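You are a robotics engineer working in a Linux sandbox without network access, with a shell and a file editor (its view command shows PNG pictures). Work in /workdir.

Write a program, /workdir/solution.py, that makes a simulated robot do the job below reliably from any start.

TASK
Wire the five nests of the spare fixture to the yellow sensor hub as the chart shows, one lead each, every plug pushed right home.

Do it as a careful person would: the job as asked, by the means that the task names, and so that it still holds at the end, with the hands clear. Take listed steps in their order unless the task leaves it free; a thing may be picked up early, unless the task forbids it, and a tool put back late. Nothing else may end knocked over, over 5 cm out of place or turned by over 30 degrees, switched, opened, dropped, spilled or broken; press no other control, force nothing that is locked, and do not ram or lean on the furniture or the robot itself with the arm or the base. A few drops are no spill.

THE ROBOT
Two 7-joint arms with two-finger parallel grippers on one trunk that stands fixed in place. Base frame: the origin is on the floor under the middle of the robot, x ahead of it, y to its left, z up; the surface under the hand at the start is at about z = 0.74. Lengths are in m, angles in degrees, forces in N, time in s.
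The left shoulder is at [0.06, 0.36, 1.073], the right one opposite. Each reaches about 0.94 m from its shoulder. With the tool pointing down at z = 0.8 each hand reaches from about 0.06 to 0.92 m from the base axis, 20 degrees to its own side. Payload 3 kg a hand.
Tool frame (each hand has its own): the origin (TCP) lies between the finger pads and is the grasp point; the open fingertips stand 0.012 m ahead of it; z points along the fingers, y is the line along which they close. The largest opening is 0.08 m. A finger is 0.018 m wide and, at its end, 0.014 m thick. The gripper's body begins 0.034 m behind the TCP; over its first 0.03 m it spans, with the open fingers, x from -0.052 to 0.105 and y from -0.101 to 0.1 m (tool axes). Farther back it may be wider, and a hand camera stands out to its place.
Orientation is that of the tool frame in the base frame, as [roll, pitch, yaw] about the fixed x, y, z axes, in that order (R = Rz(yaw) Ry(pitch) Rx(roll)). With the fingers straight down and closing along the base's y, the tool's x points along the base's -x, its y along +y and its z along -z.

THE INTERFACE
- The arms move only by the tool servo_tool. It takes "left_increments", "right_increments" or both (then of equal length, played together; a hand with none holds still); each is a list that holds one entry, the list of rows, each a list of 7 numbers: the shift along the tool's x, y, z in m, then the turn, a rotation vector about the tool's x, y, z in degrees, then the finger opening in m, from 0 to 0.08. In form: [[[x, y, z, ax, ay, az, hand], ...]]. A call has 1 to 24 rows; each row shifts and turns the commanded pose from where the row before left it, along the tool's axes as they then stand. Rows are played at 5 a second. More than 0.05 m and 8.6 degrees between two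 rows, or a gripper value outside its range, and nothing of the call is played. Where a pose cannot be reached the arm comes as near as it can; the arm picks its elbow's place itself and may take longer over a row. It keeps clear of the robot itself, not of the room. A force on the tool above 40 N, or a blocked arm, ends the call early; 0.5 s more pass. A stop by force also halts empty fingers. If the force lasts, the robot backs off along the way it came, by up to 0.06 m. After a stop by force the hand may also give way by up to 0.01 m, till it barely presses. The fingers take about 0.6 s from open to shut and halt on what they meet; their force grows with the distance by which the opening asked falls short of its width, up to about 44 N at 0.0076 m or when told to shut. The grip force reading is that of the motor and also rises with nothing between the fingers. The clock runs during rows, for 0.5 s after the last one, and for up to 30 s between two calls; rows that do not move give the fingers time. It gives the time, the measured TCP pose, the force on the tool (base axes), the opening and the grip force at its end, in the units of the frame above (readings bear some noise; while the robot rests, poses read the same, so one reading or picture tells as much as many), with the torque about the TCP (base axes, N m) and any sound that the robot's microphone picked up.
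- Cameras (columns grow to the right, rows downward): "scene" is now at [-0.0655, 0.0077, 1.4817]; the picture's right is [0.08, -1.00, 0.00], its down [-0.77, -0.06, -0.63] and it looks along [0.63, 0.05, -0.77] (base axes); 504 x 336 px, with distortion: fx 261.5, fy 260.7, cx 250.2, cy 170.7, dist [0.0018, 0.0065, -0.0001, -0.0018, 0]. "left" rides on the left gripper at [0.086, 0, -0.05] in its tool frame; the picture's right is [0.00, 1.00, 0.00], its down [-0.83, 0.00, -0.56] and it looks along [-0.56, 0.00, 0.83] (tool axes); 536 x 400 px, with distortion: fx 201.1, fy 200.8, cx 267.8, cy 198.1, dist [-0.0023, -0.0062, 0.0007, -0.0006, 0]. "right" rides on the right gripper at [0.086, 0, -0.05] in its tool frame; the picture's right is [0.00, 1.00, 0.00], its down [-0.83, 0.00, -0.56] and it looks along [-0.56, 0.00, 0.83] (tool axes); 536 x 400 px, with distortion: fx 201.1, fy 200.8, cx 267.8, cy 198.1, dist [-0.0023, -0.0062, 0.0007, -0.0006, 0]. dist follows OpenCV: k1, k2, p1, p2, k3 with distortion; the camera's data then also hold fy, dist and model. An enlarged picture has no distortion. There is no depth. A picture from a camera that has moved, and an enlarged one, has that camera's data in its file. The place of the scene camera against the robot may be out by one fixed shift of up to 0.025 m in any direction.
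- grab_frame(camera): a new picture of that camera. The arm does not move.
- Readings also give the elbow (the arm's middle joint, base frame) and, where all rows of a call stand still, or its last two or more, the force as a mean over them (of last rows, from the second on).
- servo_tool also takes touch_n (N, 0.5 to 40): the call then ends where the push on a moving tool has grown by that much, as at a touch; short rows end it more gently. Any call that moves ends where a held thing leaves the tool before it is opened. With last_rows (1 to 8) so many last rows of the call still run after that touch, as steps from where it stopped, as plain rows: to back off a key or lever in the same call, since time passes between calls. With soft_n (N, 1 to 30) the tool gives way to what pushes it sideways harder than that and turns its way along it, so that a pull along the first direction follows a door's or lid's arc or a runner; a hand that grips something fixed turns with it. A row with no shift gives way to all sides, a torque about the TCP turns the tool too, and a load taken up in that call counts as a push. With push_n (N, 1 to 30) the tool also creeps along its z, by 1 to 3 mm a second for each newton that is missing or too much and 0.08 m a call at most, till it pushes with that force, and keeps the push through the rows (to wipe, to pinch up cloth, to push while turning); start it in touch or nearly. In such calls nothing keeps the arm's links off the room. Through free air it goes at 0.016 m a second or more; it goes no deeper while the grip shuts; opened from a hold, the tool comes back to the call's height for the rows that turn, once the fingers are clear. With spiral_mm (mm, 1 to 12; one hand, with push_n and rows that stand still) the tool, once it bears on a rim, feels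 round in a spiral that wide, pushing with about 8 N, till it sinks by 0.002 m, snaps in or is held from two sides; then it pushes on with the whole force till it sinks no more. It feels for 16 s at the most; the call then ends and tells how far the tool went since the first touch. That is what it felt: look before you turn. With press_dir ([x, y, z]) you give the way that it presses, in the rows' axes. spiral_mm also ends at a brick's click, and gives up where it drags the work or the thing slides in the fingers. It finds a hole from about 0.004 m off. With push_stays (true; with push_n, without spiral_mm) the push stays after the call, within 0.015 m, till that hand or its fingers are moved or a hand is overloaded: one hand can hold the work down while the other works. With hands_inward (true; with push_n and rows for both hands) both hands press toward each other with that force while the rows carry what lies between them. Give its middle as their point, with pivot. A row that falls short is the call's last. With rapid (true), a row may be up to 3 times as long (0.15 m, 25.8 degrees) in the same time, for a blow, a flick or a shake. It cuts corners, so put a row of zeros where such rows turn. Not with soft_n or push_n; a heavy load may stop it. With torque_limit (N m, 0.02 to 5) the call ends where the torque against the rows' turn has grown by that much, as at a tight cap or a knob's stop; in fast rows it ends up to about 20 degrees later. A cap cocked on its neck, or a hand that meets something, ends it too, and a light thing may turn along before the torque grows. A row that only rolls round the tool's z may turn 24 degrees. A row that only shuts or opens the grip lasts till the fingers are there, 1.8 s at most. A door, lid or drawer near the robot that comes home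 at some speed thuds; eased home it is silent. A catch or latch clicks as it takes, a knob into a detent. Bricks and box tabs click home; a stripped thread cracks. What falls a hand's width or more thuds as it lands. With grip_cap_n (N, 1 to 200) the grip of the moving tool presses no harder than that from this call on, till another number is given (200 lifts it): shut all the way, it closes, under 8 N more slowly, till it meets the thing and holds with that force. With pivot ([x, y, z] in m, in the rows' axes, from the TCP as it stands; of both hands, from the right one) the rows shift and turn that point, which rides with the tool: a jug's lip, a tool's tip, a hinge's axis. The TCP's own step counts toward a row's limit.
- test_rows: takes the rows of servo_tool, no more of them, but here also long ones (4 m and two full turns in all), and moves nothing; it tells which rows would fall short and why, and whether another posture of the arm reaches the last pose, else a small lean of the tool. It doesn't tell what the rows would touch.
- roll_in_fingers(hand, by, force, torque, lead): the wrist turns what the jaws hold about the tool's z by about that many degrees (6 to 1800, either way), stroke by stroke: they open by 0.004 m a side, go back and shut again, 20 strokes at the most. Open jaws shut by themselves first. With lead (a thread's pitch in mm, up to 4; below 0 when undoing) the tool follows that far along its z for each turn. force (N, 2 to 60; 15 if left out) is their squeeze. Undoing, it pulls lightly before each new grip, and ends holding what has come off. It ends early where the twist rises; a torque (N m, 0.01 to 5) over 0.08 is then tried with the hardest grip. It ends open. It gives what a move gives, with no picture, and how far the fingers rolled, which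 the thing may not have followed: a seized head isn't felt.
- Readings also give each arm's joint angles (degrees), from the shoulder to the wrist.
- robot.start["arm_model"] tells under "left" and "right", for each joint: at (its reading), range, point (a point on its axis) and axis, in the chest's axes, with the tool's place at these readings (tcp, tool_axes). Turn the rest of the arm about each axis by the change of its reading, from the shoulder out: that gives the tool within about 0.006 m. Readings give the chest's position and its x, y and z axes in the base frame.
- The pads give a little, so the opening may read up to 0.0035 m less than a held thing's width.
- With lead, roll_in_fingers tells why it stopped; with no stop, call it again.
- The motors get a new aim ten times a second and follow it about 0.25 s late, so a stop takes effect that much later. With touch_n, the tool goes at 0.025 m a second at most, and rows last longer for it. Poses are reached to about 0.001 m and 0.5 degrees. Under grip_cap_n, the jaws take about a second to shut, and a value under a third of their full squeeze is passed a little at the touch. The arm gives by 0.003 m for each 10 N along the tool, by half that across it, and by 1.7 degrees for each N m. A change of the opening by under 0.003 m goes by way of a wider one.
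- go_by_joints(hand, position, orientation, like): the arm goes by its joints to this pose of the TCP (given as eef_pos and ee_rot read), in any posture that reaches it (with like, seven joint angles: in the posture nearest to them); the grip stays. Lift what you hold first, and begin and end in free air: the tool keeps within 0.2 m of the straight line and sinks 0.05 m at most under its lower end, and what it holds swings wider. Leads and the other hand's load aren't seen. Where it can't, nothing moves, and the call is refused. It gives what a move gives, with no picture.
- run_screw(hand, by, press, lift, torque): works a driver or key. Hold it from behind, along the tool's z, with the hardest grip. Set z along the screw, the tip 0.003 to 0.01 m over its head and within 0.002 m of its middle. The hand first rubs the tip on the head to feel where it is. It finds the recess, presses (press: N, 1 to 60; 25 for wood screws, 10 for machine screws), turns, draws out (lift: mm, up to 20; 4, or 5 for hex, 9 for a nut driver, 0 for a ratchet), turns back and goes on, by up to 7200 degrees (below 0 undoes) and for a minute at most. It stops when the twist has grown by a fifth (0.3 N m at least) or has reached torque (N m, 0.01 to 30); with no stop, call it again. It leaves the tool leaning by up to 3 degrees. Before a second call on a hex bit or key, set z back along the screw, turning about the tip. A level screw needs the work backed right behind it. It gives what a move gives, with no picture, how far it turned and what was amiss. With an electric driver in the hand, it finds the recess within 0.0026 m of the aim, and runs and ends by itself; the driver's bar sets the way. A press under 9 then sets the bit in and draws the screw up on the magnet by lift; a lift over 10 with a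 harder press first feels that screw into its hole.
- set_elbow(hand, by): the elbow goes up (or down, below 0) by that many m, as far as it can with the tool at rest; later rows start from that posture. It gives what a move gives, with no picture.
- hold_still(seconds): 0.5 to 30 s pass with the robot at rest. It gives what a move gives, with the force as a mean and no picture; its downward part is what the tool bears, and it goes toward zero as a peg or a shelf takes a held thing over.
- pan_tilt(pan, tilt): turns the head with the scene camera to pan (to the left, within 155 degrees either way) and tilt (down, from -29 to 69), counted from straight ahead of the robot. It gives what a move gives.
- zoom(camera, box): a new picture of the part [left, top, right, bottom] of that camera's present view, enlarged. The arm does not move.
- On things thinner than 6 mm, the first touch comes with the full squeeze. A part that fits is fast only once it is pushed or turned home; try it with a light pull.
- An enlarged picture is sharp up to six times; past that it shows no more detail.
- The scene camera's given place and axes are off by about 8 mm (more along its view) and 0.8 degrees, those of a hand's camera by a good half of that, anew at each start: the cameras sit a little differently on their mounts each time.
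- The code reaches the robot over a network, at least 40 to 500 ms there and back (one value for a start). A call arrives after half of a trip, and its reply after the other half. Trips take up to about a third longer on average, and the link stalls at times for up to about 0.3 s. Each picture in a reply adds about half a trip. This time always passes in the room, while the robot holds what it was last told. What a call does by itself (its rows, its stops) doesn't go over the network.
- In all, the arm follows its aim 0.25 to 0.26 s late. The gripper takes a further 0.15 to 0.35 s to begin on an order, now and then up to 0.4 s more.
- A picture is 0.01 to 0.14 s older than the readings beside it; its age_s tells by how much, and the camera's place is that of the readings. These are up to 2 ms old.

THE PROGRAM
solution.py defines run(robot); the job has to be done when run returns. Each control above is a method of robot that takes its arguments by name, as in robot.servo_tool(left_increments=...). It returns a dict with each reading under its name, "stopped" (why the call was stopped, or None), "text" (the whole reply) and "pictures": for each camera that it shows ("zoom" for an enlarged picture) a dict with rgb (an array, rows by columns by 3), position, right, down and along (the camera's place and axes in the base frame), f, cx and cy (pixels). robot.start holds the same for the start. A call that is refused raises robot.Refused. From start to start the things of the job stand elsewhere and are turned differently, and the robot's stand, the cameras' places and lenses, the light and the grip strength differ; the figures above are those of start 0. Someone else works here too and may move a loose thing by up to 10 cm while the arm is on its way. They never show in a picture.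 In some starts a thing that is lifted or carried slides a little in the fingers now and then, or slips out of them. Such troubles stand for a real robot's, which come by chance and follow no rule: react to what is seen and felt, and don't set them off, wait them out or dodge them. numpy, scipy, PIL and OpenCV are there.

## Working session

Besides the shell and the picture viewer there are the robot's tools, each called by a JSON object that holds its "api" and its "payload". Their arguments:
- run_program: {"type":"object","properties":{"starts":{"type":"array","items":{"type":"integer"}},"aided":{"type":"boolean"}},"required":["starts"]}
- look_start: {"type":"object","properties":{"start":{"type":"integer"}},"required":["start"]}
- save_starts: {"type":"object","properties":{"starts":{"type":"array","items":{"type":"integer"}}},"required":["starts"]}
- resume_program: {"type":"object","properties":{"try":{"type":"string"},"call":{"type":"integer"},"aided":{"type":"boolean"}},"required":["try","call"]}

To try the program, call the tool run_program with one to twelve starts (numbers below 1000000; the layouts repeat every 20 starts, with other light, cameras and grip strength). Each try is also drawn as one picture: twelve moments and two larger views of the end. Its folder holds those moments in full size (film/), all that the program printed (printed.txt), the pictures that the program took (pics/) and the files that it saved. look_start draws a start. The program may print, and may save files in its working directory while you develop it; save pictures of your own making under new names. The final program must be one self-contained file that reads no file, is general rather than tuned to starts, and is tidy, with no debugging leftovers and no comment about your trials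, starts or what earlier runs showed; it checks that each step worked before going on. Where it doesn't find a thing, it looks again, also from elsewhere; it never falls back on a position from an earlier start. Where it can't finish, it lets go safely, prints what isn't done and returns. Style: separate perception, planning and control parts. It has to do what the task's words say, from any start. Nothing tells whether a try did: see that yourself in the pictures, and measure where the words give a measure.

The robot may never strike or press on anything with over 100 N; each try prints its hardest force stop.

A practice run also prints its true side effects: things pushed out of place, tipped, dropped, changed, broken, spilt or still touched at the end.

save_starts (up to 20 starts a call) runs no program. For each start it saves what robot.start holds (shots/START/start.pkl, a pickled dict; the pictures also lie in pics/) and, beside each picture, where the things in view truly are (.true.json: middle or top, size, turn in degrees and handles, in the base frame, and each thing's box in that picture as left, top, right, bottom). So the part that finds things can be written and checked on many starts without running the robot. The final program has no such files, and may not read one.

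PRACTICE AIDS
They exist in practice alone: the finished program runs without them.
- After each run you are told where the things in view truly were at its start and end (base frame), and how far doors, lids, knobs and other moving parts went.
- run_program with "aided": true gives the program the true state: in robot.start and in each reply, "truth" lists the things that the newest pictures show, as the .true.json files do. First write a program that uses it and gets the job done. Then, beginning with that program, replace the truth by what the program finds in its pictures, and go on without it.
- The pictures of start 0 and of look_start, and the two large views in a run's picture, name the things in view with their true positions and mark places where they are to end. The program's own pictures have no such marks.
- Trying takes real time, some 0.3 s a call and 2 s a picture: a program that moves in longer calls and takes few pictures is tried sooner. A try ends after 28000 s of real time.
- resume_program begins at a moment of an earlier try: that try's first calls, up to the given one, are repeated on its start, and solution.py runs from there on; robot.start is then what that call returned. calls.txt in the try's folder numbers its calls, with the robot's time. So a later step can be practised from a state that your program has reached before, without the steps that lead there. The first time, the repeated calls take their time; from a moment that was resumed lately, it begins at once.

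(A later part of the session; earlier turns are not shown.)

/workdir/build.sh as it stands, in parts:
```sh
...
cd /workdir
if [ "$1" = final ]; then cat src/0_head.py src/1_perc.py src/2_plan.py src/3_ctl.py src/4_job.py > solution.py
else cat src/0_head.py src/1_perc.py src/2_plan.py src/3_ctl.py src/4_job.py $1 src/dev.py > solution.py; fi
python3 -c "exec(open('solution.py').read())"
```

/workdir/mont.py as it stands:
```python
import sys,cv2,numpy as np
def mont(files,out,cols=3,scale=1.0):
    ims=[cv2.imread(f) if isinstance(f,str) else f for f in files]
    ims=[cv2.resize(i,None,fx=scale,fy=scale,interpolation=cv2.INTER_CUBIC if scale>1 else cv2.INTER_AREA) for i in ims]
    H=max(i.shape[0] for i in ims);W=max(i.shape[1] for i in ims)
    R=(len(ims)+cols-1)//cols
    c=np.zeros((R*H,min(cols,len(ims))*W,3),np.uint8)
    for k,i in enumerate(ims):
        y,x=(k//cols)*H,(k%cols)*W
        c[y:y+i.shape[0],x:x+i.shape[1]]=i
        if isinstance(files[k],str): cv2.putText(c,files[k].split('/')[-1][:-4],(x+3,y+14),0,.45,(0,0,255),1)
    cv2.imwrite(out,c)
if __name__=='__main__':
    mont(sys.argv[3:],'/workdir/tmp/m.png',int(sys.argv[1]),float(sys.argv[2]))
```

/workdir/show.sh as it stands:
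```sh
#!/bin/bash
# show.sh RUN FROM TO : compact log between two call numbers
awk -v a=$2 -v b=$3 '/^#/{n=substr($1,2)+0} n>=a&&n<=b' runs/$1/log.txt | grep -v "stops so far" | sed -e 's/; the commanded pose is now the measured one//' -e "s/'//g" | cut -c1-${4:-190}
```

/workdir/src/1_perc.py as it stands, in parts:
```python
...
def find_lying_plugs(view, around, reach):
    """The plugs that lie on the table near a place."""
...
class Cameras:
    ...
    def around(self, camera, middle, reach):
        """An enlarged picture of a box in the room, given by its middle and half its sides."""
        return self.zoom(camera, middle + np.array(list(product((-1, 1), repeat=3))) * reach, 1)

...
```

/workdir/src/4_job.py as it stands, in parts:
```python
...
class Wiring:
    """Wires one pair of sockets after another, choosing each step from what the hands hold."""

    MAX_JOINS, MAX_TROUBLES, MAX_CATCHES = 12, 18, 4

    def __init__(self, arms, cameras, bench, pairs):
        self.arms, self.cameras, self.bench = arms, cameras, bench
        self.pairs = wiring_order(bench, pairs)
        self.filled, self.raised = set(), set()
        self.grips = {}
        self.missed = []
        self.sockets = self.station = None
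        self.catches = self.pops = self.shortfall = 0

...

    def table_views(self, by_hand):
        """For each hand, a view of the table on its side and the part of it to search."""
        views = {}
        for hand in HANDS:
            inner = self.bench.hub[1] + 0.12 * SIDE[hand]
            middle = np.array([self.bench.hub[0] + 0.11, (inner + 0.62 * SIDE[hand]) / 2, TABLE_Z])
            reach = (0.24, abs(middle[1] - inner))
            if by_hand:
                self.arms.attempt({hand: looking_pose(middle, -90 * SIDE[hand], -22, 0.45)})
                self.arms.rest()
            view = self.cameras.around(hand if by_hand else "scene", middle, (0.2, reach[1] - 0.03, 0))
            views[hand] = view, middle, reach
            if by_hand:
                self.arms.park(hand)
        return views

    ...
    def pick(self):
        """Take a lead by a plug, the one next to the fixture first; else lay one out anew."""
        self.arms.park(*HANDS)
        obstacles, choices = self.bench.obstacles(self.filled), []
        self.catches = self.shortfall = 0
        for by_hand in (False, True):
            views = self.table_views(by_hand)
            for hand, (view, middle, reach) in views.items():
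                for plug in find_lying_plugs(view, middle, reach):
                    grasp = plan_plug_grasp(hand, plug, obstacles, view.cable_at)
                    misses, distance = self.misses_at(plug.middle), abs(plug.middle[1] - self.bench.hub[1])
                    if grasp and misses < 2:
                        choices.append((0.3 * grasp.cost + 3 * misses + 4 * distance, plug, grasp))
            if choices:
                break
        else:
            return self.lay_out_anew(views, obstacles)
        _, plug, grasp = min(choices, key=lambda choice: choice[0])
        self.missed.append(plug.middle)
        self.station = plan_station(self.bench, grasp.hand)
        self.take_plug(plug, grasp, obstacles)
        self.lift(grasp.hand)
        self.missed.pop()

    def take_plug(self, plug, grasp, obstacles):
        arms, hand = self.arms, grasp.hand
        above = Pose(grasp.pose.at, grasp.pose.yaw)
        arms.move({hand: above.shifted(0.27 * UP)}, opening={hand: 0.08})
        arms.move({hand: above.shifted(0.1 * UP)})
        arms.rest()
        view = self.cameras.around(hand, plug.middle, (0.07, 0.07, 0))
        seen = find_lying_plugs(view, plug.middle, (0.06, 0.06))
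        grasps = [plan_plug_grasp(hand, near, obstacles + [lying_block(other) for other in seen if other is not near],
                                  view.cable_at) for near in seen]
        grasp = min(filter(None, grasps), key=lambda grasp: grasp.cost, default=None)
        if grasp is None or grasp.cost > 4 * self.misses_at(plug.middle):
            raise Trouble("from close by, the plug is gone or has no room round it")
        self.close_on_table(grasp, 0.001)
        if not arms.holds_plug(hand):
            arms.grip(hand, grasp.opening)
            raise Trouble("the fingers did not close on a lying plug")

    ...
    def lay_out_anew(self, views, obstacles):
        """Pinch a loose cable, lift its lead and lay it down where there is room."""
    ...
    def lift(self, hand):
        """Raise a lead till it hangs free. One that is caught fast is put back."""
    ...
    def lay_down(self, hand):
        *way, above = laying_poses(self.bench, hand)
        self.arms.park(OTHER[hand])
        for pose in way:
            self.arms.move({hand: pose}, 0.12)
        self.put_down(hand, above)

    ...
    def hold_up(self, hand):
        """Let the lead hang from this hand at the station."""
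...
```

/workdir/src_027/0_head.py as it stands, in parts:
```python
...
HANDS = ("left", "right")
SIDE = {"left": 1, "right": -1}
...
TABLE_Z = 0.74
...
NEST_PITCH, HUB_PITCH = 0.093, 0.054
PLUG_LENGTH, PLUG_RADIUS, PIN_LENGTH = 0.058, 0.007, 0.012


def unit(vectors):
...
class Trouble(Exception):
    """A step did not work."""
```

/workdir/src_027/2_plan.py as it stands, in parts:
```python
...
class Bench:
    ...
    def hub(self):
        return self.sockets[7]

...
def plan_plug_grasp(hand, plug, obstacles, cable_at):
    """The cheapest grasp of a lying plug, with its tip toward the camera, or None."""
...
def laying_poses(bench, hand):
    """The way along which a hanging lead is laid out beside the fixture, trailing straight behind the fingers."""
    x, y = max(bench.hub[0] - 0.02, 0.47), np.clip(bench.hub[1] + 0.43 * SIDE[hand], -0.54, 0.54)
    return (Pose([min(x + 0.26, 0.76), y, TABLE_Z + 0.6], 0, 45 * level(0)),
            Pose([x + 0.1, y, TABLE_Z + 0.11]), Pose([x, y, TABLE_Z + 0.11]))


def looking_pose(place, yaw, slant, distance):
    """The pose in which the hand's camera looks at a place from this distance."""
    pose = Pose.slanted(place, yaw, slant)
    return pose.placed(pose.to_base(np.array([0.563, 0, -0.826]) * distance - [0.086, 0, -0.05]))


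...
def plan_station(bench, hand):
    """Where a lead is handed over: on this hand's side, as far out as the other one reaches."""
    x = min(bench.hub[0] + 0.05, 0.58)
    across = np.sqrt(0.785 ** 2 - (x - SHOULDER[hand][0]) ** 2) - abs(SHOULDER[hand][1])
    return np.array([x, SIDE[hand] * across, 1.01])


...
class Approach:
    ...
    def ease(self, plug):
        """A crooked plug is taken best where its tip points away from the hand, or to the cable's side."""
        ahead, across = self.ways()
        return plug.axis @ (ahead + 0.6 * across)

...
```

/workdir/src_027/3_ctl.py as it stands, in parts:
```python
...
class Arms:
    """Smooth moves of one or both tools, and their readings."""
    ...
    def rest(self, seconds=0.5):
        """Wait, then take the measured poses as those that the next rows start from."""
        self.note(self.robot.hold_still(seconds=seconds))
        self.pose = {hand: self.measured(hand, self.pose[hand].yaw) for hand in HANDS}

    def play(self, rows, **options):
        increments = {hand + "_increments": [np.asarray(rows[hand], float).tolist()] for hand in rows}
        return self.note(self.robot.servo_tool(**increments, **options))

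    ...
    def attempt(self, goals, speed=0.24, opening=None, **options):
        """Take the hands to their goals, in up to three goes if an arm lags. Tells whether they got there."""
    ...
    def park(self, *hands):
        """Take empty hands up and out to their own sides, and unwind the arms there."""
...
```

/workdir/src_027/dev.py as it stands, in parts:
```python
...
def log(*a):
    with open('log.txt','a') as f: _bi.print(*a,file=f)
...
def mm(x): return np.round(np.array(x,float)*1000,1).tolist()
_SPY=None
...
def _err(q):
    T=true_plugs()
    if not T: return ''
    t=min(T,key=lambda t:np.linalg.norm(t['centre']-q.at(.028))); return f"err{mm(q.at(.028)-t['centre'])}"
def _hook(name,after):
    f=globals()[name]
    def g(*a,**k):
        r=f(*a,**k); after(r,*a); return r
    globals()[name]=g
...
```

```bash
cd /workdir; ./show.sh 027_start122 808 890 140 | grep -v "park\|TEXT" | cut -c1-125 | head -50; cd runs/027_start122/p; python3 ../../../mont.py 3 0.85 0541*png 0542*png 0545*png 0605*png 0612*png 0883*png
```

```text
#809 t1584.1 pick/table_views/glide  L9 [642,414,1101] F[1,-1,0] g80.0 J[0,5,1,108,-23,68,-79]
#813 t1590.4 pick/table_views/glide  R10 [643,-394,1101] F[0,0,0] g80.0 J[0,5,2,108,-24,69,-77]
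 LYING 0815 0 of 1 []
 LYING 0815 0 of 0 []
#817 t1598.2 pick/lay_out_anew/glide  R15 [514,-192,976] F[1,1,0] g80.0 J[7,-1,15,134,-11,51,-59]
#820 t1603.1 pick/lay_out_anew/glide  R15 [462,-162,976] F[0,1,-1] g80.0 J[9,-4,17,137,0,57,-4]
#823 t1608.0 pick/lay_out_anew/glide  R15 [514,-162,976] F[1,0,-1] g80.0 J[9,0,15,133,-6,49,-61]
#824 t1611.6 pick/lay_out_anew/glide  R15 [566,-162,976] F[0,0,1] g80.0 J[7,4,15,130,-13,40,-117]
#827 t1617.1 pick/lay_out_anew/glide  R18 [514,-45,968] F[0,0,0] g80.0 J[32,27,15,98,-35,92,-31]
 CABLE 0829 1 [514.4, -132.0, 740.0] ([539.1, -82.4, 812.6], [539.1, -82.4, 812.6])
PRINT nest 5 to hub C: the cable has no room round it
 LYING 0834 1 of 1 [[813, 231] h108 err[194.7, 36.6, -43.0]]
 LYING 0834 0 of 0 []
#835 t1629.8 pick/table_views/glide  L9 [643,416,1101] F[0,-1,0] g80.0 J[0,5,1,108,-23,68,-79]
#839 t1636.1 pick/table_views/glide  R10 [643,-395,1101] F[0,0,0] g80.0 J[14,5,-12,108,-22,69,-78]
 LYING 0841 0 of 1 []
 LYING 0841 0 of 0 []
#843 t1643.5 pick/lay_out_anew/glide  L13 [530,232,976] F[0,0,0] g80.0 J[5,-1,12,134,-12,50,-63]
#846 t1648.4 pick/lay_out_anew/glide  L15 [479,202,976] F[0,0,0] g80.0 J[6,-4,14,136,0,57,-8]
#849 t1653.2 pick/lay_out_anew/glide  L15 [530,202,977] F[0,0,0] g80.0 J[7,0,12,134,-6,48,-66]
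#850 t1656.8 pick/lay_out_anew/glide  L15 [582,202,977] F[1,0,0] g80.0 J[6,3,12,130,-12,39,-122]
#853 t1662.3 pick/lay_out_anew/glide  L18 [531,86,968] F[1,0,0] g80.0 J[29,24,13,102,-36,89,-34]
 CABLE 0855 1 [530.4, 172.0, 740.0] ([470.2, 175.1, 786.4], [470.2, 175.1, 786.4])
#856 t1668.7 pick/lay_out_anew/glide  L22 [471,175,1000] F[0,0,0] g21.8 J[19,-11,5,142,1,48,11]
#857 t1670.7 pick/lay_out_anew/close_on_table/glide  L7 [471,175,851] F[0,-1,0] g21.8 J[18,8,5,147,-2,24,13]
#858 t1672.1 pick/lay_out_anew/close_on_table/glide  L4 [471,176,813] F[-1,0,0] g21.8 J[18,14,4,146,-3,18,14]
#860 t1676.0 pick/lay_out_anew/close_on_table/glide {touch_n: 3} L11 [470,175,798] F[0,1,0] g21.8 J[19,17,4,146,-4,16,15]
#862 t1682.3 pick/lay_out_anew/close_on_table/glide {touch_n: 3} L23 [470,175,787] F[0,0,0] g21.8 J[19,19,3,145,-4,14,15]
#863 t1684.1 pick/lay_out_anew/close_on_table/grip  L3 [470,175,787] F[0,0,0] g3.1 J[19,19,4,145,-4,15,15]
#865 t1690.3 pick/lay_out_anew/lift/glide {touch_n: 5} L11 [470,175,887] F[0,0,-1] g3.1 J[17,2,6,146,0,30,12]
#866 t1699.6 pick/lay_out_anew/lift/glide {touch_n: 5} L20 [469,174,1084] F[0,0,-1] g3.1 J[17,-23,7,144,-2,47,14]
#867 t1709.0 pick/lay_out_anew/lift/glide {touch_n: 5} L20 [469,174,1280] F[0,1,0] g3.1 J[16,-33,9,127,-5,62,14]
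#869 t1714.0 pick/lay_out_anew/lay_down/glide  L17 [614,312,1310] F[0,0,-1] g3.1 J[10,-19,-3,116,-6,47,2]
#870 t1718.0 pick/lay_out_anew/lay_down/glide  L17 [760,448,1341] F[0,-1,0] g3.1 J[5,4,-14,91,10,40,-13]
#871 t1723.0 pick/lay_out_anew/lay_down/glide  L22 [687,449,1096] F[1,0,1] g3.1 J[4,3,-13,117,6,36,-13]
#872 t1728.0 pick/lay_out_anew/lay_down/glide  L22 [613,449,852] F[0,0,0] g3.1 J[5,22,-13,125,9,33,-15]
#873 t1730.4 pick/lay_out_anew/lay_down/put_down/glide  L9 [513,450,851] F[0,0,0] g3.1 J[5,10,-15,144,6,25,-16]
#874 t1732.2 pick/lay_out_anew/lay_down/put_down/grip  L3 [513,450,851] F[0,-1,0] g29.9 J[5,10,-15,144,6,25,-16]
#876 t1736.6 pick/lay_out_anew/lay_down/put_down/glide  L11 [464,449,866] F[0,0,-1] g29.9 J[5,1,-17,154,0,24,-13]
 LYING 0884 6 of 2 [[591, 485] h-15 err[6.2, 1.8, -1.0], [811, 211] h-69 err[194.2, 14.8, -43.0], [756, 450] h3 err[6.5, 2.9,
 LYING 0884 0 of 0 []
#885 t1755.9 pick/take_plug/glide  L22 [750,452,1024] F[0,0,0] g80.0 J[-2,28,-7,85,3,66,-186]
#886 t1758.1 pick/take_plug/glide  L8 [750,451,853] F[0,-1,0] g80.0 J[-2,41,-6,91,5,48,-187]
 LYING 0888 1 of 1 [[749, 448] h3 err[-0.7, 0.1, -1.0]]
#889 t1760.6 pick/take_plug/close_on_table/glide  L2 [742,448,811] F[0,0,0] g28.3 J[-2,43,-5,93,5,42,-187]
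#890 t1762.0 pick/take_plug/close_on_table/glide  L4 [742,448,773] F[-1,0,-1] g28.3 J[-3,48,-4,92,5,39,-187]
```

View /workdir/tmp/m.png

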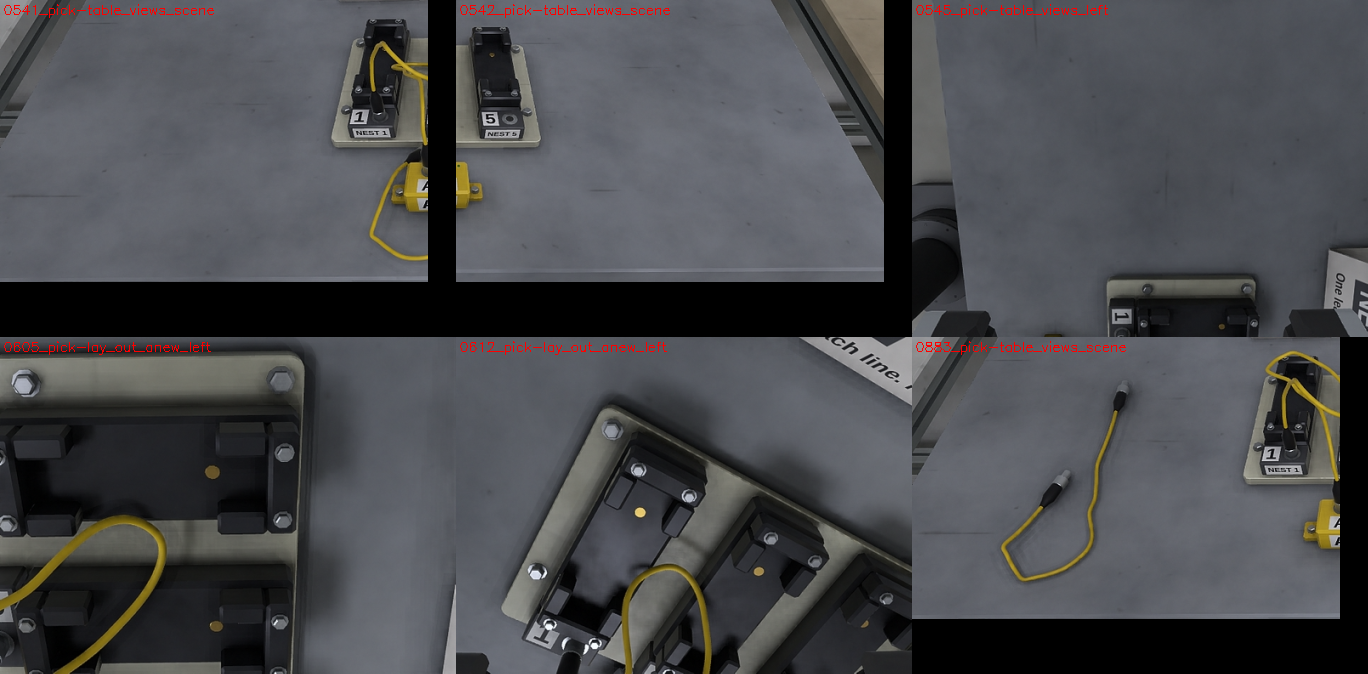

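```bash
cd /workdir && python3 - <<'E'
p='src/0_head.py'; s=open(p).read()
s=s.replace("PLUG_LENGTH, PLUG_RADIUS, PIN_LENGTH = 0.058, 0.007, 0.012\n","PLUG_LENGTH, PLUG_RADIUS, PIN_LENGTH = 0.058, 0.007, 0.012\nLEAD_WEIGHT = 0.45\n")
open(p,'w').write(s)
p='src/3_ctl.py'; s=open(p).read()
s=s.replace('''    def play(self, rows, **options):''','''    def weigh(self, hand):
        """The weight that hangs from a hand."""
        self.rest(6)
        return -self.reading[hand + "_mean force"][2]

    def play(self, rows, **options):''')
open(p,'w').write(s)
p='src/4_job.py'; s=open(p).read()
a=s.index("    def table_views(self, by_hand):"); b=s.index("    def take_plug(self")
s=s[:a]+'''    def table_views(self, by_hand, beside_hub):
        """Each hand with a view of the table on its side, and the middle and reach of the part to search."""
        views = []
        for hand in HANDS:
            inner = self.bench.hub[1] + beside_hub * SIDE[hand]
            middle = np.array([self.bench.hub[0] + 0.11, (inner + 0.62 * SIDE[hand]) / 2, TABLE_Z])
            reach = (0.24, abs(middle[1] - inner))
            if by_hand:
                self.arms.attempt({hand: looking_pose(middle, -90 * SIDE[hand], -22, 0.45)})
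                self.arms.rest()
            view = self.cameras.around(hand if by_hand else "scene", middle, (0.2, reach[1] - 0.03, 0))
            views.append((hand, view, middle, reach))
            if by_hand:
                self.arms.park(hand)
        return views

    def misses_at(self, place):
        return sum(np.linalg.norm((place - missed)[:2]) < 0.03 for missed in self.missed)

    def pick(self):
        """Take a lead by a plug, the one next to the fixture first; else lay one out anew."""
        self.arms.park(*HANDS)
        obstacles, views, choices = self.bench.obstacles(self.filled), [], []
        self.catches = self.shortfall = 0
        for by_hand, beside_hub in ((False, 0.12), (True, 0.12), (False, -0.03)):
            views += self.table_views(by_hand, beside_hub)
            for hand, view, middle, reach in views[-2:]:
                for plug in find_lying_plugs(view, middle, reach):
                    grasp = plan_plug_grasp(hand, plug, obstacles, view.cable_at)
                    misses, distance = self.misses_at(plug.middle), abs(plug.middle[1] - self.bench.hub[1])
                    if grasp and misses < 2:
                        choices.append((0.3 * grasp.cost + 3 * misses + 4 * distance, plug, grasp))
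            if choices:
                break
        else:
            return self.lay_out_anew(views, obstacles)
        _, plug, grasp = min(choices, key=lambda choice: choice[0])
        self.missed.append(plug.middle)
        self.station = plan_station(self.bench, grasp.hand)
        self.take_plug(plug, grasp, obstacles)
        self.lift(grasp.hand)
        self.missed.pop()
        self.check_single(grasp.hand)

    def check_single(self, hand):
        """Weigh the lifted lead. If another one hangs on it, lay both down, to take them by a different plug."""
        self.hold_up(hand)
        if self.tangles < self.MAX_TANGLES and self.arms.weigh(hand) > 1.45 * LEAD_WEIGHT:
            self.tangles += 1
            self.lay_down(hand)
            self.missed.append(laying_poses(self.bench, hand)[-1].at)
            raise Trouble("a second lead has come up with the first")

'''+s[b:]
s=s.replace("for hand, (view, middle, reach) in views.items():\n            grid","for hand, view, middle, reach in views:\n            grid")
s=s.replace("MAX_JOINS, MAX_TROUBLES, MAX_CATCHES = 12, 18, 4","MAX_JOINS, MAX_TROUBLES, MAX_CATCHES, MAX_TANGLES = 12, 18, 4, 5")
s=s.replace("self.catches = self.pops = self.shortfall = 0","self.catches = self.tangles = self.pops = self.shortfall = 0")
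open(p,'w').write(s)
p='src/dev.py'; s=open(p).read()
s+='''_hook('cross_views',lambda r,v,p:log(' CROSS',_SPY.last,r and f"{mm(r.middle)} {_err(r)} ax{np.round(r.axis[:2],2).tolist()}"))
_hook('plan_approach',lambda a,u,p,n:log(' TURN',a.turn,round(u.ease(p),2),round(a.ease(p),2)))
_weigh=Arms.weigh
def weigh(self,hand):
    w=_weigh(self,hand); log(' WEIGH',hand,w); return w
Arms.weigh=weigh
'''
open(p,'w').write(s)
E
grep -n "views" src/4_job.py; ./build.sh
```

```text
161:    def table_views(self, by_hand, beside_hub):
163:        views = []
172:            views.append((hand, view, middle, reach))
175:        return views
183:        obstacles, views, choices = self.bench.obstacles(self.filled), [], []
186:            views += self.table_views(by_hand, beside_hub)
187:            for hand, view, middle, reach in views[-2:]:
196:            return self.lay_out_anew(views, obstacles)
247:    def lay_out_anew(self, views, obstacles):
250:        for hand, view, middle, reach in views:
260:        views = []
264:            views.append(self.cameras.around(hand, place + 0.03 * UP, (0.08, 0.08, 0.03)))
265:        grasps = [plan_cable_grasp(hand, *piece, obstacles) for piece in find_cable(views, place, 0.08)]
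357:        plug = cross_views([first_view, second_view], [first, second])
359:            raise Trouble("two views of the hanging plug do not agree")
417:            views = []
421:                views.append(self.cameras.in_fingers(hand))
422:            grip = find_held_plug(views, known)
```

{"api": "run_program", "payload": {"starts": [158,178,198,142,162,182,141,144,148,149,159,156], "aided": true}}

```text
start 158: the program ran to its end; ended at 1677 s after 821 calls; force stops 0; side effects: none; picture: runs/028_start158/film.png
truly, at the start (base frame, m): sensor lead middle [0.629, 0.427, 0.743]; sensor plug middle [0.788, 0.441, 0.747], turned -90.0 degrees; sensor plug middle [0.728, 0.406, 0.747], turned -90.0 degrees; sensor lead middle [0.411, 0.387, 0.743]; sensor plug middle [0.565, 0.344, 0.747], turned -111.0 degrees; sensor plug middle [0.497, 0.332, 0.748], turned -110.0 degrees; sensor lead middle [0.42, 0.347, 0.744]; sensor plug middle [0.557, 0.26, 0.747], turned -126.0 degrees; sensor plug middle [0.482, 0.27, 0.747], turned -128.0 degrees; sensor lead middle [0.445, -0.354, 0.743]; sensor plug middle [0.598, -0.307, 0.747], turned -78.0 degrees; sensor plug middle [0.546, -0.354, 0.747], turned -78.0 degrees; sensor lead middle [0.402, -0.429, 0.743]; sensor plug middle [0.562, -0.416, 0.747], turned -91.0 degrees; sensor plug middle [0.501, -0.451, 0.747], turned -91.0 degrees; wiring chart middle [0.885, -0.007, 0.873], turned -79.0 degrees
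truly, at the end (base frame, m): sensor lead middle [0.541, -0.11, 0.856]; sensor plug middle [0.482, -0.03, 0.79], turned -103.0 degrees; sensor plug middle [0.568, -0.226, 0.79], turned 169.0 degrees; sensor lead middle [0.486, -0.061, 0.814]; sensor plug middle [0.568, -0.133, 0.79], turned 9.0 degrees; sensor plug middle [0.483, 0.025, 0.79], turned -34.0 degrees; sensor lead middle [0.515, 0.007, 0.864]; sensor plug middle [0.568, 0.146, 0.79], turned -29.0 degrees; sensor plug middle [0.483, -0.084, 0.79], turned -169.0 degrees; sensor lead middle [0.563, 0.121, 0.828]; sensor plug middle [0.483, 0.078, 0.79], turned -170.0 degrees; sensor plug middle [0.568, 0.054, 0.79], turned 59.0 degrees; sensor lead middle [0.509, -0.027, 0.817]; sensor plug middle [0.483, -0.138, 0.79], turned -78.0 degrees; sensor plug middle [0.568, -0.04, 0.79], turned 10.0 degrees
nest 3 to hub E: a second lead has come up with the first
nest 1 to hub D: the caught plug does not lie well in the fingers
All five leads are wired.

start 178: the program ran to its end; ended at 1889 s after 867 calls; force stops 0; side effects: none; picture: runs/028_start178/film.png
truly, at the start (base frame, m): sensor lead middle [0.629, 0.427, 0.743]; sensor plug middle [0.788, 0.441, 0.747], turned -90.0 degrees; sensor plug middle [0.728, 0.406, 0.747], turned -90.0 degrees; sensor lead middle [0.411, 0.387, 0.743]; sensor plug middle [0.565, 0.344, 0.747], turned -111.0 degrees; sensor plug middle [0.497, 0.332, 0.748], turned -110.0 degrees; sensor lead middle [0.42, 0.347, 0.744]; sensor plug middle [0.557, 0.26, 0.747], turned -126.0 degrees; sensor plug middle [0.482, 0.27, 0.747], turned -128.0 degrees; sensor lead middle [0.445, -0.354, 0.743]; sensor plug middle [0.598, -0.307, 0.747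], turned -78.0 degrees; sensor plug middle [0.546, -0.354, 0.747], turned -78.0 degrees; sensor lead middle [0.402, -0.429, 0.743]; sensor plug middle [0.562, -0.416, 0.747], turned -91.0 degrees; sensor plug middle [0.501, -0.451, 0.747], turned -91.0 degrees; wiring chart middle [0.885, -0.007, 0.873], turned -79.0 degrees
truly, at the end (base frame, m): sensor lead middle [0.505, 0.039, 0.834]; sensor plug middle [0.483, -0.084, 0.79], turned -11.0 degrees; sensor plug middle [0.568, 0.146, 0.79], turned 142.0 degrees; sensor lead middle [0.488, -0.102, 0.835]; sensor plug middle [0.483, 0.024, 0.79], turned 13.0 degrees; sensor plug middle [0.568, -0.133, 0.79], turned -10.0 degrees; sensor lead middle [0.558, -0.093, 0.864]; sensor plug middle [0.568, -0.226, 0.79], turned -76.0 degrees; sensor plug middle [0.483, -0.03, 0.79], turned 171.0 degrees; sensor lead middle [0.534, -0.128, 0.834]; sensor plug middle [0.568, -0.04, 0.79], turned 6.0 degrees; sensor plug middle [0.483, -0.137, 0.79], turned -79.0 degrees; sensor lead middle [0.479, 0.037, 0.811]; sensor plug middle [0.568, 0.053, 0.791], turned 57.0 degrees; sensor plug middle [0.484, 0.079, 0.79], turned -169.0 degrees
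nest 3 to hub E: a second lead has come up with the first
nest 5 to hub C: no plug hangs at the station
nest 5 to hub C: from close by, no plug is seen to hang still
All five leads are wired.

start 198: the program ran to its end; ended at 1574 s after 782 calls; force stops 0; side effects: none; picture: runs/028_start198/film.png
truly, at the start (base frame, m): sensor lead middle [0.629, 0.427, 0.743]; sensor plug middle [0.789, 0.441, 0.747], turned -90.0 degrees; sensor plug middle [0.728, 0.405, 0.747], turned -90.0 degrees; sensor lead middle [0.412, 0.387, 0.743]; sensor plug middle [0.566, 0.344, 0.747], turned -111.0 degrees; sensor plug middle [0.497, 0.332, 0.748], turned -110.0 degrees; sensor lead middle [0.42, 0.347, 0.744]; sensor plug middle [0.557, 0.26, 0.747], turned -126.0 degrees; sensor plug middle [0.482, 0.27, 0.747], turned -128.0 degrees; sensor lead middle [0.445, -0.354, 0.743]; sensor plug middle [0.598, -0.307, 0.747], turned -79.0 degrees; sensor plug middle [0.546, -0.355, 0.747], turned -79.0 degrees; sensor lead middle [0.402, -0.429, 0.743]; sensor plug middle [0.562, -0.416, 0.747], turned -91.0 degrees; sensor plug middle [0.501, -0.452, 0.747], turned -91.0 degrees; wiring chart middle [0.885, -0.007, 0.873], turned -79.0 degrees
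truly, at the end (base frame, m): sensor lead middle [0.473, -0.076, 0.816]; sensor plug middle [0.568, -0.133, 0.79], turned 167.0 degrees; sensor plug middle [0.483, 0.024, 0.79], turned -101.0 degrees; sensor lead middle [0.548, -0.12, 0.855]; sensor plug middle [0.483, -0.031, 0.79], turned -78.0 degrees; sensor plug middle [0.568, -0.226, 0.79], turned 169.0 degrees; sensor lead middle [0.587, 0.02, 0.838]; sensor plug middle [0.483, -0.084, 0.79], turned 122.0 degrees; sensor plug middle [0.568, 0.146, 0.79], turned 55.0 degrees; sensor lead middle [0.564, 0.121, 0.828]; sensor plug middle [0.483, 0.078, 0.79], turned -170.0 degrees; sensor plug middle [0.568, 0.053, 0.79], turned 57.0 degrees; sensor lead middle [0.51, -0.02, 0.833]; sensor plug middle [0.483, -0.137, 0.791], turned -79.0 degrees; sensor plug middle [0.567, -0.039, 0.79], turned 9.0 degrees
nest 3 to hub E: a second lead has come up with the first
All five leads are wired.

start 142: the program ran to its end; ended at 1609 s after 800 calls; force stops 0; side effects: none; picture: runs/028_start142/film.png
truly, at the start (base frame, m): sensor lead middle [0.71, 0.384, 0.743]; sensor plug middle [0.866, 0.415, 0.747], turned -81.0 degrees; sensor plug middle [0.812, 0.37, 0.747], turned -81.0 degrees; sensor lead middle [0.503, 0.33, 0.743]; sensor plug middle [0.662, 0.347, 0.747], turned -89.0 degrees; sensor plug middle [0.602, 0.31, 0.747], turned -89.0 degrees; sensor lead middle [0.664, 0.337, 0.748]; sensor plug middle [0.811, 0.293, 0.747], turned -104.0 degrees; sensor plug middle [0.744, 0.272, 0.747], turned -104.0 degrees; sensor lead middle [0.701, -0.253, 0.743]; sensor plug middle [0.842, -0.184, 0.747], turned -74.0 degrees; sensor plug middle [0.794, -0.234, 0.747],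 turned -74.0 degrees; sensor lead middle [0.604, -0.237, 0.747]; sensor plug middle [0.753, -0.289, 0.747], turned -113.0 degrees; sensor plug middle [0.684, -0.299, 0.747], turned -113.0 degrees
truly, at the end (base frame, m): sensor lead middle [0.582, -0.075, 0.867]; sensor plug middle [0.533, 0.02, 0.79], turned -12.0 degrees; sensor plug middle [0.618, -0.175, 0.79], turned 125.0 degrees; sensor lead middle [0.599, 0.05, 0.826]; sensor plug middle [0.618, 0.196, 0.79], turned 12.0 degrees; sensor plug middle [0.533, -0.034, 0.79], turned 35.0 degrees; sensor lead middle [0.61, -0.087, 0.824]; sensor plug middle [0.618, 0.01, 0.79], turned 101.0 degrees; sensor plug middle [0.533, -0.088, 0.79], turned -11.0 degrees; sensor lead middle [0.537, 0.023, 0.833]; sensor plug middle [0.618, -0.083, 0.79], turned 78.0 degrees; sensor plug middle [0.533, 0.074, 0.79], turned -169.0 degrees; sensor lead middle [0.57, 0.112, 0.803]; sensor plug middle [0.618, 0.103, 0.79], turned -125.0 degrees; sensor plug middle [0.533, 0.128, 0.79], turned -165.0 degrees
nest 3 to hub E: a second lead has come up with the first
All five leads are wired.

start 162: the program ran to its end; ended at 1831 s after 771 calls; force stops 0; side effects: none; picture: runs/028_start162/film.png
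truly, at the start (base frame, m): sensor lead middle [0.71, 0.384, 0.743]; sensor plug middle [0.866, 0.414, 0.747], turned -81.0 degrees; sensor plug middle [0.812, 0.37, 0.747], turned -81.0 degrees; sensor lead middle [0.503, 0.33, 0.743]; sensor plug middle [0.662, 0.347, 0.747], turned -89.0 degrees; sensor plug middle [0.602, 0.31, 0.747], turned -89.0 degrees; sensor lead middle [0.664, 0.337, 0.748]; sensor plug middle [0.811, 0.293, 0.747], turned -104.0 degrees; sensor plug middle [0.745, 0.272, 0.747], turned -104.0 degrees; sensor lead middle [0.701, -0.253, 0.743]; sensor plug middle [0.842, -0.184, 0.747], turned -74.0 degrees; sensor plug middle [0.794, -0.235, 0.747], turned -74.0 degrees; sensor lead middle [0.604, -0.237, 0.747]; sensor plug middle [0.753, -0.289, 0.747], turned -113.0 degrees; sensor plug middle [0.684, -0.299, 0.747], turned -113.0 degrees
truly, at the end (base frame, m): sensor lead middle [0.581, -0.069, 0.86]; sensor plug middle [0.533, 0.02, 0.79], turned -101.0 degrees; sensor plug middle [0.618, -0.176, 0.79], turned -123.0 degrees; sensor lead middle [0.629, 0.068, 0.879]; sensor plug middle [0.533, -0.034, 0.79], turned 94.0 degrees; sensor plug middle [0.619, 0.196, 0.79], turned 6.0 degrees; sensor lead middle [0.61, -0.087, 0.823]; sensor plug middle [0.618, 0.01, 0.79], turned 100.0 degrees; sensor plug middle [0.533, -0.088, 0.79], turned -10.0 degrees; sensor lead middle [0.586, 0.042, 0.894]; sensor plug middle [0.618, -0.083, 0.79], turned 80.0 degrees; sensor plug middle [0.533, 0.074, 0.79], turned -168.0 degrees; sensor lead middle [0.537, 0.102, 0.807]; sensor plug middle [0.618, 0.103, 0.79], turned -142.0 degrees; sensor plug middle [0.533, 0.128, 0.79], turned -150.0 degrees
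nest 3 to hub E: a second lead has come up with the first
All five leads are wired.

start 182: the program ran to its end; ended at 1633 s after 738 calls; force stops 0; side effects: none; picture: runs/028_start182/film.png
truly, at the start (base frame, m): sensor lead middle [0.71, 0.384, 0.743]; sensor plug middle [0.866, 0.415, 0.747], turned -81.0 degrees; sensor plug middle [0.812, 0.37, 0.747], turned -81.0 degrees; sensor lead middle [0.503, 0.33, 0.743]; sensor plug middle [0.662, 0.347, 0.747], turned -89.0 degrees; sensor plug middle [0.602, 0.31, 0.747], turned -89.0 degrees; sensor lead middle [0.664, 0.337, 0.748]; sensor plug middle [0.811, 0.293, 0.747], turned -104.0 degrees; sensor plug middle [0.744, 0.272, 0.747], turned -104.0 degrees; sensor lead middle [0.701, -0.253, 0.743]; sensor plug middle [0.842, -0.184, 0.747], turned -74.0 degrees; sensor plug middle [0.794, -0.234, 0.747], turned -74.0 degrees; sensor lead middle [0.604, -0.237, 0.747]; sensor plug middle [0.753, -0.289, 0.747], turned -113.0 degrees; sensor plug middle [0.684, -0.299, 0.747], turned -113.0 degrees
truly, at the end (base frame, m): sensor lead middle [0.525, 0.005, 0.817]; sensor plug middle [0.532, -0.088, 0.79], turned -12.0 degrees; sensor plug middle [0.617, 0.011, 0.791], turned 143.0 degrees; sensor lead middle [0.598, 0.024, 0.858]; sensor plug middle [0.533, 0.074, 0.79], turned -144.0 degrees; sensor plug middle [0.618, -0.083, 0.79], turned 169.0 degrees; sensor lead middle [0.613, 0.059, 0.849]; sensor plug middle [0.618, 0.196, 0.79], turned 101.0 degrees; sensor plug middle [0.533, -0.033, 0.79], turned -18.0 degrees; sensor lead middle [0.585, -0.043, 0.896]; sensor plug middle [0.618, -0.176, 0.79], turned 76.0 degrees; sensor plug middle [0.533, 0.02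, 0.79], turned -168.0 degrees; sensor lead middle [0.571, 0.108, 0.802]; sensor plug middle [0.618, 0.103, 0.79], turned -124.0 degrees; sensor plug middle [0.533, 0.128, 0.79], turned -169.0 degrees
All five leads are wired.

start 141: the program ran to its end; ended at 1500 s after 753 calls; force stops 0; side effects: none; picture: runs/028_start141/film.png
truly, at the start (base frame, m): sensor lead middle [0.566, 0.488, 0.743]; sensor plug middle [0.718, 0.438, 0.747], turned -114.0 degrees; sensor plug middle [0.649, 0.429, 0.747], turned -114.0 degrees; sensor lead middle [0.569, 0.302, 0.743]; sensor plug middle [0.712, 0.374, 0.747], turned -74.0 degrees; sensor plug middle [0.669, 0.318, 0.747], turned -68.0 degrees; sensor lead middle [0.567, 0.324, 0.745]; sensor plug middle [0.716, 0.264, 0.747], turned -106.0 degrees; sensor plug middle [0.637, 0.254, 0.748], turned -123.0 degrees; sensor lead middle [0.608, -0.327, 0.743]; sensor plug middle [0.756, -0.266, 0.747], turned -73.0 degrees; sensor plug middle [0.709, -0.318, 0.747], turned -73.0 degrees; sensor lead middle [0.618, -0.373, 0.744]; sensor plug middle [0.773, -0.374, 0.747], turned -119.0 degrees; sensor plug middle [0.703, -0.377, 0.748], turned -119.0 degrees
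truly, at the end (base frame, m): sensor lead middle [0.525, -0.106, 0.874]; sensor plug middle [0.482, -0.03, 0.79], turned -100.0 degrees; sensor plug middle [0.568, -0.226, 0.79], turned 170.0 degrees; sensor lead middle [0.561, -0.134, 0.832]; sensor plug middle [0.568, -0.04, 0.79], turned 122.0 degrees; sensor plug middle [0.483, -0.138, 0.79], turned -11.0 degrees; sensor lead middle [0.523, 0.106, 0.841]; sensor plug middle [0.483, 0.078, 0.79], turned -100.0 degrees; sensor plug middle [0.568, 0.053, 0.79], turned 169.0 degrees; sensor lead middle [0.497, 0.06, 0.827]; sensor plug middle [0.483, -0.084, 0.79], turned -73.0 degrees; sensor plug middle [0.568, 0.146, 0.79], turned -4.0 degrees; sensor lead middle [0.483, -0.062, 0.807]; sensor plug middle [0.568, -0.133, 0.79], turned 65.0 degrees; sensor plug middle [0.483, 0.024, 0.79], turned -144.0 degrees
nest 3 to hub E: the lead is caught fast
All five leads are wired.

start 144: the program ran to its end; ended at 1510 s after 759 calls; force stops 0; side effects: none; picture: runs/028_start144/film.png
truly, at the start (base frame, m): sensor lead middle [0.593, 0.394, 0.745]; sensor plug middle [0.756, 0.385, 0.747], turned -98.0 degrees; sensor plug middle [0.682, 0.358, 0.747], turned -97.0 degrees; sensor lead middle [0.623, 0.328, 0.745]; sensor plug middle [0.777, 0.288, 0.747], turned -104.0 degrees; sensor plug middle [0.708, 0.275, 0.747], turned -108.0 degrees; sensor lead middle [0.573, 0.271, 0.743]; sensor plug middle [0.709, 0.187, 0.747], turned -128.0 degrees; sensor plug middle [0.64, 0.195, 0.747], turned -128.0 degrees; sensor lead middle [0.653, -0.281, 0.777]; sensor plug middle [0.779, -0.278, 0.747], turned -75.0 degrees; sensor plug middle [0.724, -0.329, 0.747], turned -75.0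 degrees; sensor lead middle [0.478, -0.408, 0.743]; sensor plug middle [0.632, -0.451, 0.747], turned -111.0 degrees; sensor plug middle [0.563, -0.464, 0.747], turned -111.0 degrees
truly, at the end (base frame, m): sensor lead middle [0.558, -0.033, 0.852]; sensor plug middle [0.568, 0.096, 0.79], turned 119.0 degrees; sensor plug middle [0.483, -0.134, 0.79], turned -10.0 degrees; sensor lead middle [0.53, 0.047, 0.815]; sensor plug middle [0.483, 0.028, 0.79], turned -117.0 degrees; sensor plug middle [0.568, 0.003, 0.79], turned -172.0 degrees; sensor lead middle [0.563, -0.178, 0.817]; sensor plug middle [0.568, -0.09, 0.79], turned 94.0 degrees; sensor plug middle [0.483, -0.188, 0.79], turned -2.0 degrees; sensor lead middle [0.503, -0.193, 0.889]; sensor plug middle [0.568, -0.276, 0.79], turned 55.0 degrees; sensor plug middle [0.483, -0.08, 0.79], turned -146.0 degrees; sensor lead middle [0.474, -0.085, 0.832]; sensor plug middle [0.567, -0.182, 0.79], turned 57.0 degrees; sensor plug middle [0.483, -0.026, 0.79], turned -168.0 degrees
All five leads are wired.

start 148: the program ran to its end; ended at 1543 s after 737 calls; force stops 0; side effects: none; picture: runs/028_start148/film.png
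truly, at the start (base frame, m): sensor lead middle [0.436, 0.404, 0.745]; sensor plug middle [0.595, 0.421, 0.747], turned -90.0 degrees; sensor plug middle [0.535, 0.384, 0.747], turned -88.0 degrees; sensor lead middle [0.597, 0.403, 0.746]; sensor plug middle [0.746, 0.439, 0.747], turned -73.0 degrees; sensor plug middle [0.699, 0.386, 0.747], turned -73.0 degrees; sensor lead middle [0.497, 0.357, 0.743]; sensor plug middle [0.653, 0.323, 0.747], turned -108.0 degrees; sensor plug middle [0.585, 0.307, 0.747], turned -108.0 degrees; sensor lead middle [0.596, -0.187, 0.766]; sensor plug middle [0.716, -0.282, 0.747], turned -129.0 degrees; sensor plug middle [0.646, -0.272, 0.747], turned -129.0 degrees; sensor lead middle [0.428, -0.324, 0.743]; sensor plug middle [0.588, -0.325, 0.747], turned -96.0 degrees; sensor plug middle [0.525, -0.355, 0.747], turned -96.0 degrees; wiring chart middle [0.883, 0.152, 0.873], turned -84.0 degrees
truly, at the end (base frame, m): sensor lead middle [0.557, 0.065, 0.88]; sensor plug middle [0.568, 0.196, 0.79], turned 113.0 degrees; sensor plug middle [0.483, -0.033, 0.79], turned -12.0 degrees; sensor lead middle [0.541, -0.055, 0.898]; sensor plug middle [0.568, -0.176, 0.79], turned -154.0 degrees; sensor plug middle [0.483, 0.02, 0.79], turned -145.0 degrees; sensor lead middle [0.489, -0.006, 0.815]; sensor plug middle [0.483, -0.088, 0.79], turned -12.0 degrees; sensor plug middle [0.568, 0.01, 0.79], turned 144.0 degrees; sensor lead middle [0.472, 0.073, 0.814]; sensor plug middle [0.568, 0.103, 0.79], turned 58.0 degrees; sensor plug middle [0.483, 0.128, 0.79], turned -126.0 degrees; sensor lead middle [0.542, 0.042, 0.891]; sensor plug middle [0.568, -0.082, 0.79], turned 57.0 degrees; sensor plug middle [0.483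, 0.074, 0.79], turned -167.0 degrees
All five leads are wired.

start 149: the program ran to its end; ended at 1546 s after 739 calls; force stops 0; side effects: none; picture: runs/028_start149/film.png
truly, at the start (base frame, m): sensor lead middle [0.457, 0.335, 0.743]; sensor plug middle [0.617, 0.345, 0.747], turned -92.0 degrees; sensor plug middle [0.556, 0.311, 0.747], turned -92.0 degrees; sensor lead middle [0.54, 0.325, 0.747]; sensor plug middle [0.675, 0.248, 0.747], turned -119.0 degrees; sensor plug middle [0.604, 0.246, 0.747], turned -119.0 degrees; sensor lead middle [0.49, 0.192, 0.743]; sensor plug middle [0.65, 0.187, 0.747], turned -97.0 degrees; sensor plug middle [0.586, 0.159, 0.747], turned -97.0 degrees; sensor lead middle [0.442, -0.322, 0.743]; sensor plug middle [0.586, -0.392, 0.747], turned -121.0 degrees; sensor plug middle [0.516, -0.392, 0.747], turned -121.0 degrees; sensor lead middle [0.443, -0.562, 0.743]; sensor plug middle [0.586, -0.489, 0.747], turned -69.0 degrees; sensor plug middle [0.543, -0.545, 0.747], turned -69.0 degrees
truly, at the end (base frame, m): sensor lead middle [0.482, -0.249, 0.871]; sensor plug middle [0.568, -0.326, 0.79], turned 169.0 degrees; sensor plug middle [0.484, -0.13, 0.79], turned -101.0 degrees; sensor lead middle [0.573, -0.097, 0.864]; sensor plug middle [0.569, 0.046, 0.79], turned 100.0 degrees; sensor plug middle [0.483, -0.184, 0.79], turned -13.0 degrees; sensor lead middle [0.535, 0.005, 0.823]; sensor plug middle [0.483, -0.022, 0.79], turned -120.0 degrees; sensor plug middle [0.568, -0.047, 0.79], turned -176.0 degrees; sensor lead middle [0.546, -0.247, 0.876]; sensor plug middle [0.568, -0.14, 0.79], turned -167.0 degrees; sensor plug middle [0.483, -0.238, 0.79], turned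 -126.0 degrees; sensor lead middle [0.54, -0.109, 0.892]; sensor plug middle [0.568, -0.232, 0.79], turned 59.0 degrees; sensor plug middle [0.483, -0.076, 0.79], turned -169.0 degrees
All five leads are wired.

start 159: the program ran to its end; ended at 1508 s after 763 calls; force stops 0; side effects: none; picture: runs/028_start159/film.png
truly, at the start (base frame, m): sensor lead middle [0.518, 0.498, 0.745]; sensor plug middle [0.679, 0.508, 0.747], turned -91.0 degrees; sensor plug middle [0.615, 0.471, 0.747], turned -95.0 degrees; sensor lead middle [0.564, 0.443, 0.743]; sensor plug middle [0.717, 0.398, 0.747], turned -112.0 degrees; sensor plug middle [0.647, 0.386, 0.747], turned -112.0 degrees; sensor lead middle [0.581, 0.306, 0.743]; sensor plug middle [0.74, 0.295, 0.747], turned -99.0 degrees; sensor plug middle [0.675, 0.269, 0.747], turned -99.0 degrees; sensor lead middle [0.618, -0.233, 0.743]; sensor plug middle [0.776, -0.262, 0.747], turned -115.0 degrees; sensor plug middle [0.706, -0.269, 0.747], turned -115.0 degrees; sensor lead middle [0.668, -0.372, 0.743]; sensor plug middle [0.823, -0.336, 0.747], turned -82.0 degrees; sensor plug middle [0.769, -0.379, 0.747], turned -82.0 degrees
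truly, at the end (base frame, m): sensor lead middle [0.611, 0.065, 0.85]; sensor plug middle [0.618, 0.196, 0.79], turned 122.0 degrees; sensor plug middle [0.533, -0.034, 0.79], turned -13.0 degrees; sensor lead middle [0.603, 0.023, 0.852]; sensor plug middle [0.533, 0.074, 0.79], turned -99.0 degrees; sensor plug middle [0.618, -0.083, 0.79], turned 169.0 degrees; sensor lead middle [0.582, -0.074, 0.825]; sensor plug middle [0.533, 0.019, 0.79], turned -120.0 degrees; sensor plug middle [0.618, -0.176, 0.79], turned -171.0 degrees; sensor lead middle [0.558, 0.13, 0.829]; sensor plug middle [0.618, 0.104, 0.79], turned 170.0 degrees; sensor plug middle [0.534, 0.128, 0.791], turned -147.0 degrees; sensor lead middle [0.534, 0.026, 0.819]; sensor plug middle [0.532, -0.088, 0.791], turned -73.0 degrees; sensor plug middle [0.617, 0.011, 0.791], turned 9.0 degrees
All five leads are wired.

start 156: the program ran to its end; ended at 1612 s after 849 calls; force stops 0; side effects: none; picture: runs/028_start156/film.png
truly, at the start (base frame, m): sensor lead middle [0.402, 0.322, 0.743]; sensor plug middle [0.559, 0.351, 0.747], turned -85.0 degrees; sensor plug middle [0.503, 0.31, 0.747], turned -85.0 degrees; sensor lead middle [0.459, 0.21, 0.743]; sensor plug middle [0.615, 0.243, 0.747], turned -83.0 degrees; sensor plug middle [0.56, 0.2, 0.747], turned -83.0 degrees; sensor lead middle [0.491, 0.152, 0.743]; sensor plug middle [0.65, 0.158, 0.747], turned -93.0 degrees; sensor plug middle [0.588, 0.125, 0.747], turned -93.0 degrees; sensor lead middle [0.428, -0.388, 0.748]; sensor plug middle [0.568, -0.386, 0.747], turned -115.0 degrees; sensor plug middle [0.498, -0.391, 0.747], turned -119.0 degrees; sensor lead middle [0.499, -0.452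, 0.745]; sensor plug middle [0.658, -0.469, 0.747], turned -101.0 degrees; sensor plug middle [0.592, -0.492, 0.747], turned -102.0 degrees; wiring chart middle [0.84, -0.085, 0.873], turned -85.0 degrees
truly, at the end (base frame, m): sensor lead middle [0.433, -0.248, 0.873]; sensor plug middle [0.518, -0.326, 0.79], turned 169.0 degrees; sensor plug middle [0.433, -0.13, 0.79], turned -101.0 degrees; sensor lead middle [0.52, -0.23, 0.839]; sensor plug middle [0.519, -0.141, 0.79], turned 79.0 degrees; sensor plug middle [0.434, -0.238, 0.79], turned -17.0 degrees; sensor lead middle [0.514, -0.082, 0.866]; sensor plug middle [0.518, 0.046, 0.79], turned 80.0 degrees; sensor plug middle [0.433, -0.184, 0.79], turned 11.0 degrees; sensor lead middle [0.487, -0.214, 0.863]; sensor plug middle [0.433, -0.076, 0.79], turned -36.0 degrees; sensor plug middle [0.518, -0.233, 0.79], turned -134.0 degrees; sensor lead middle [0.478, 0.034, 0.803]; sensor plug middle [0.518, -0.047, 0.79], turned 123.0 degrees; sensor plug middle [0.433, -0.022, 0.79], turned -168.0 degrees
nest 3 to hub E: the caught plug does not lie well in the fingers
nest 4 to hub B: from close by, no plug is seen to hang still
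nest 4 to hub B: the caught plug does not lie well in the fingers
All five leads are wired.
```

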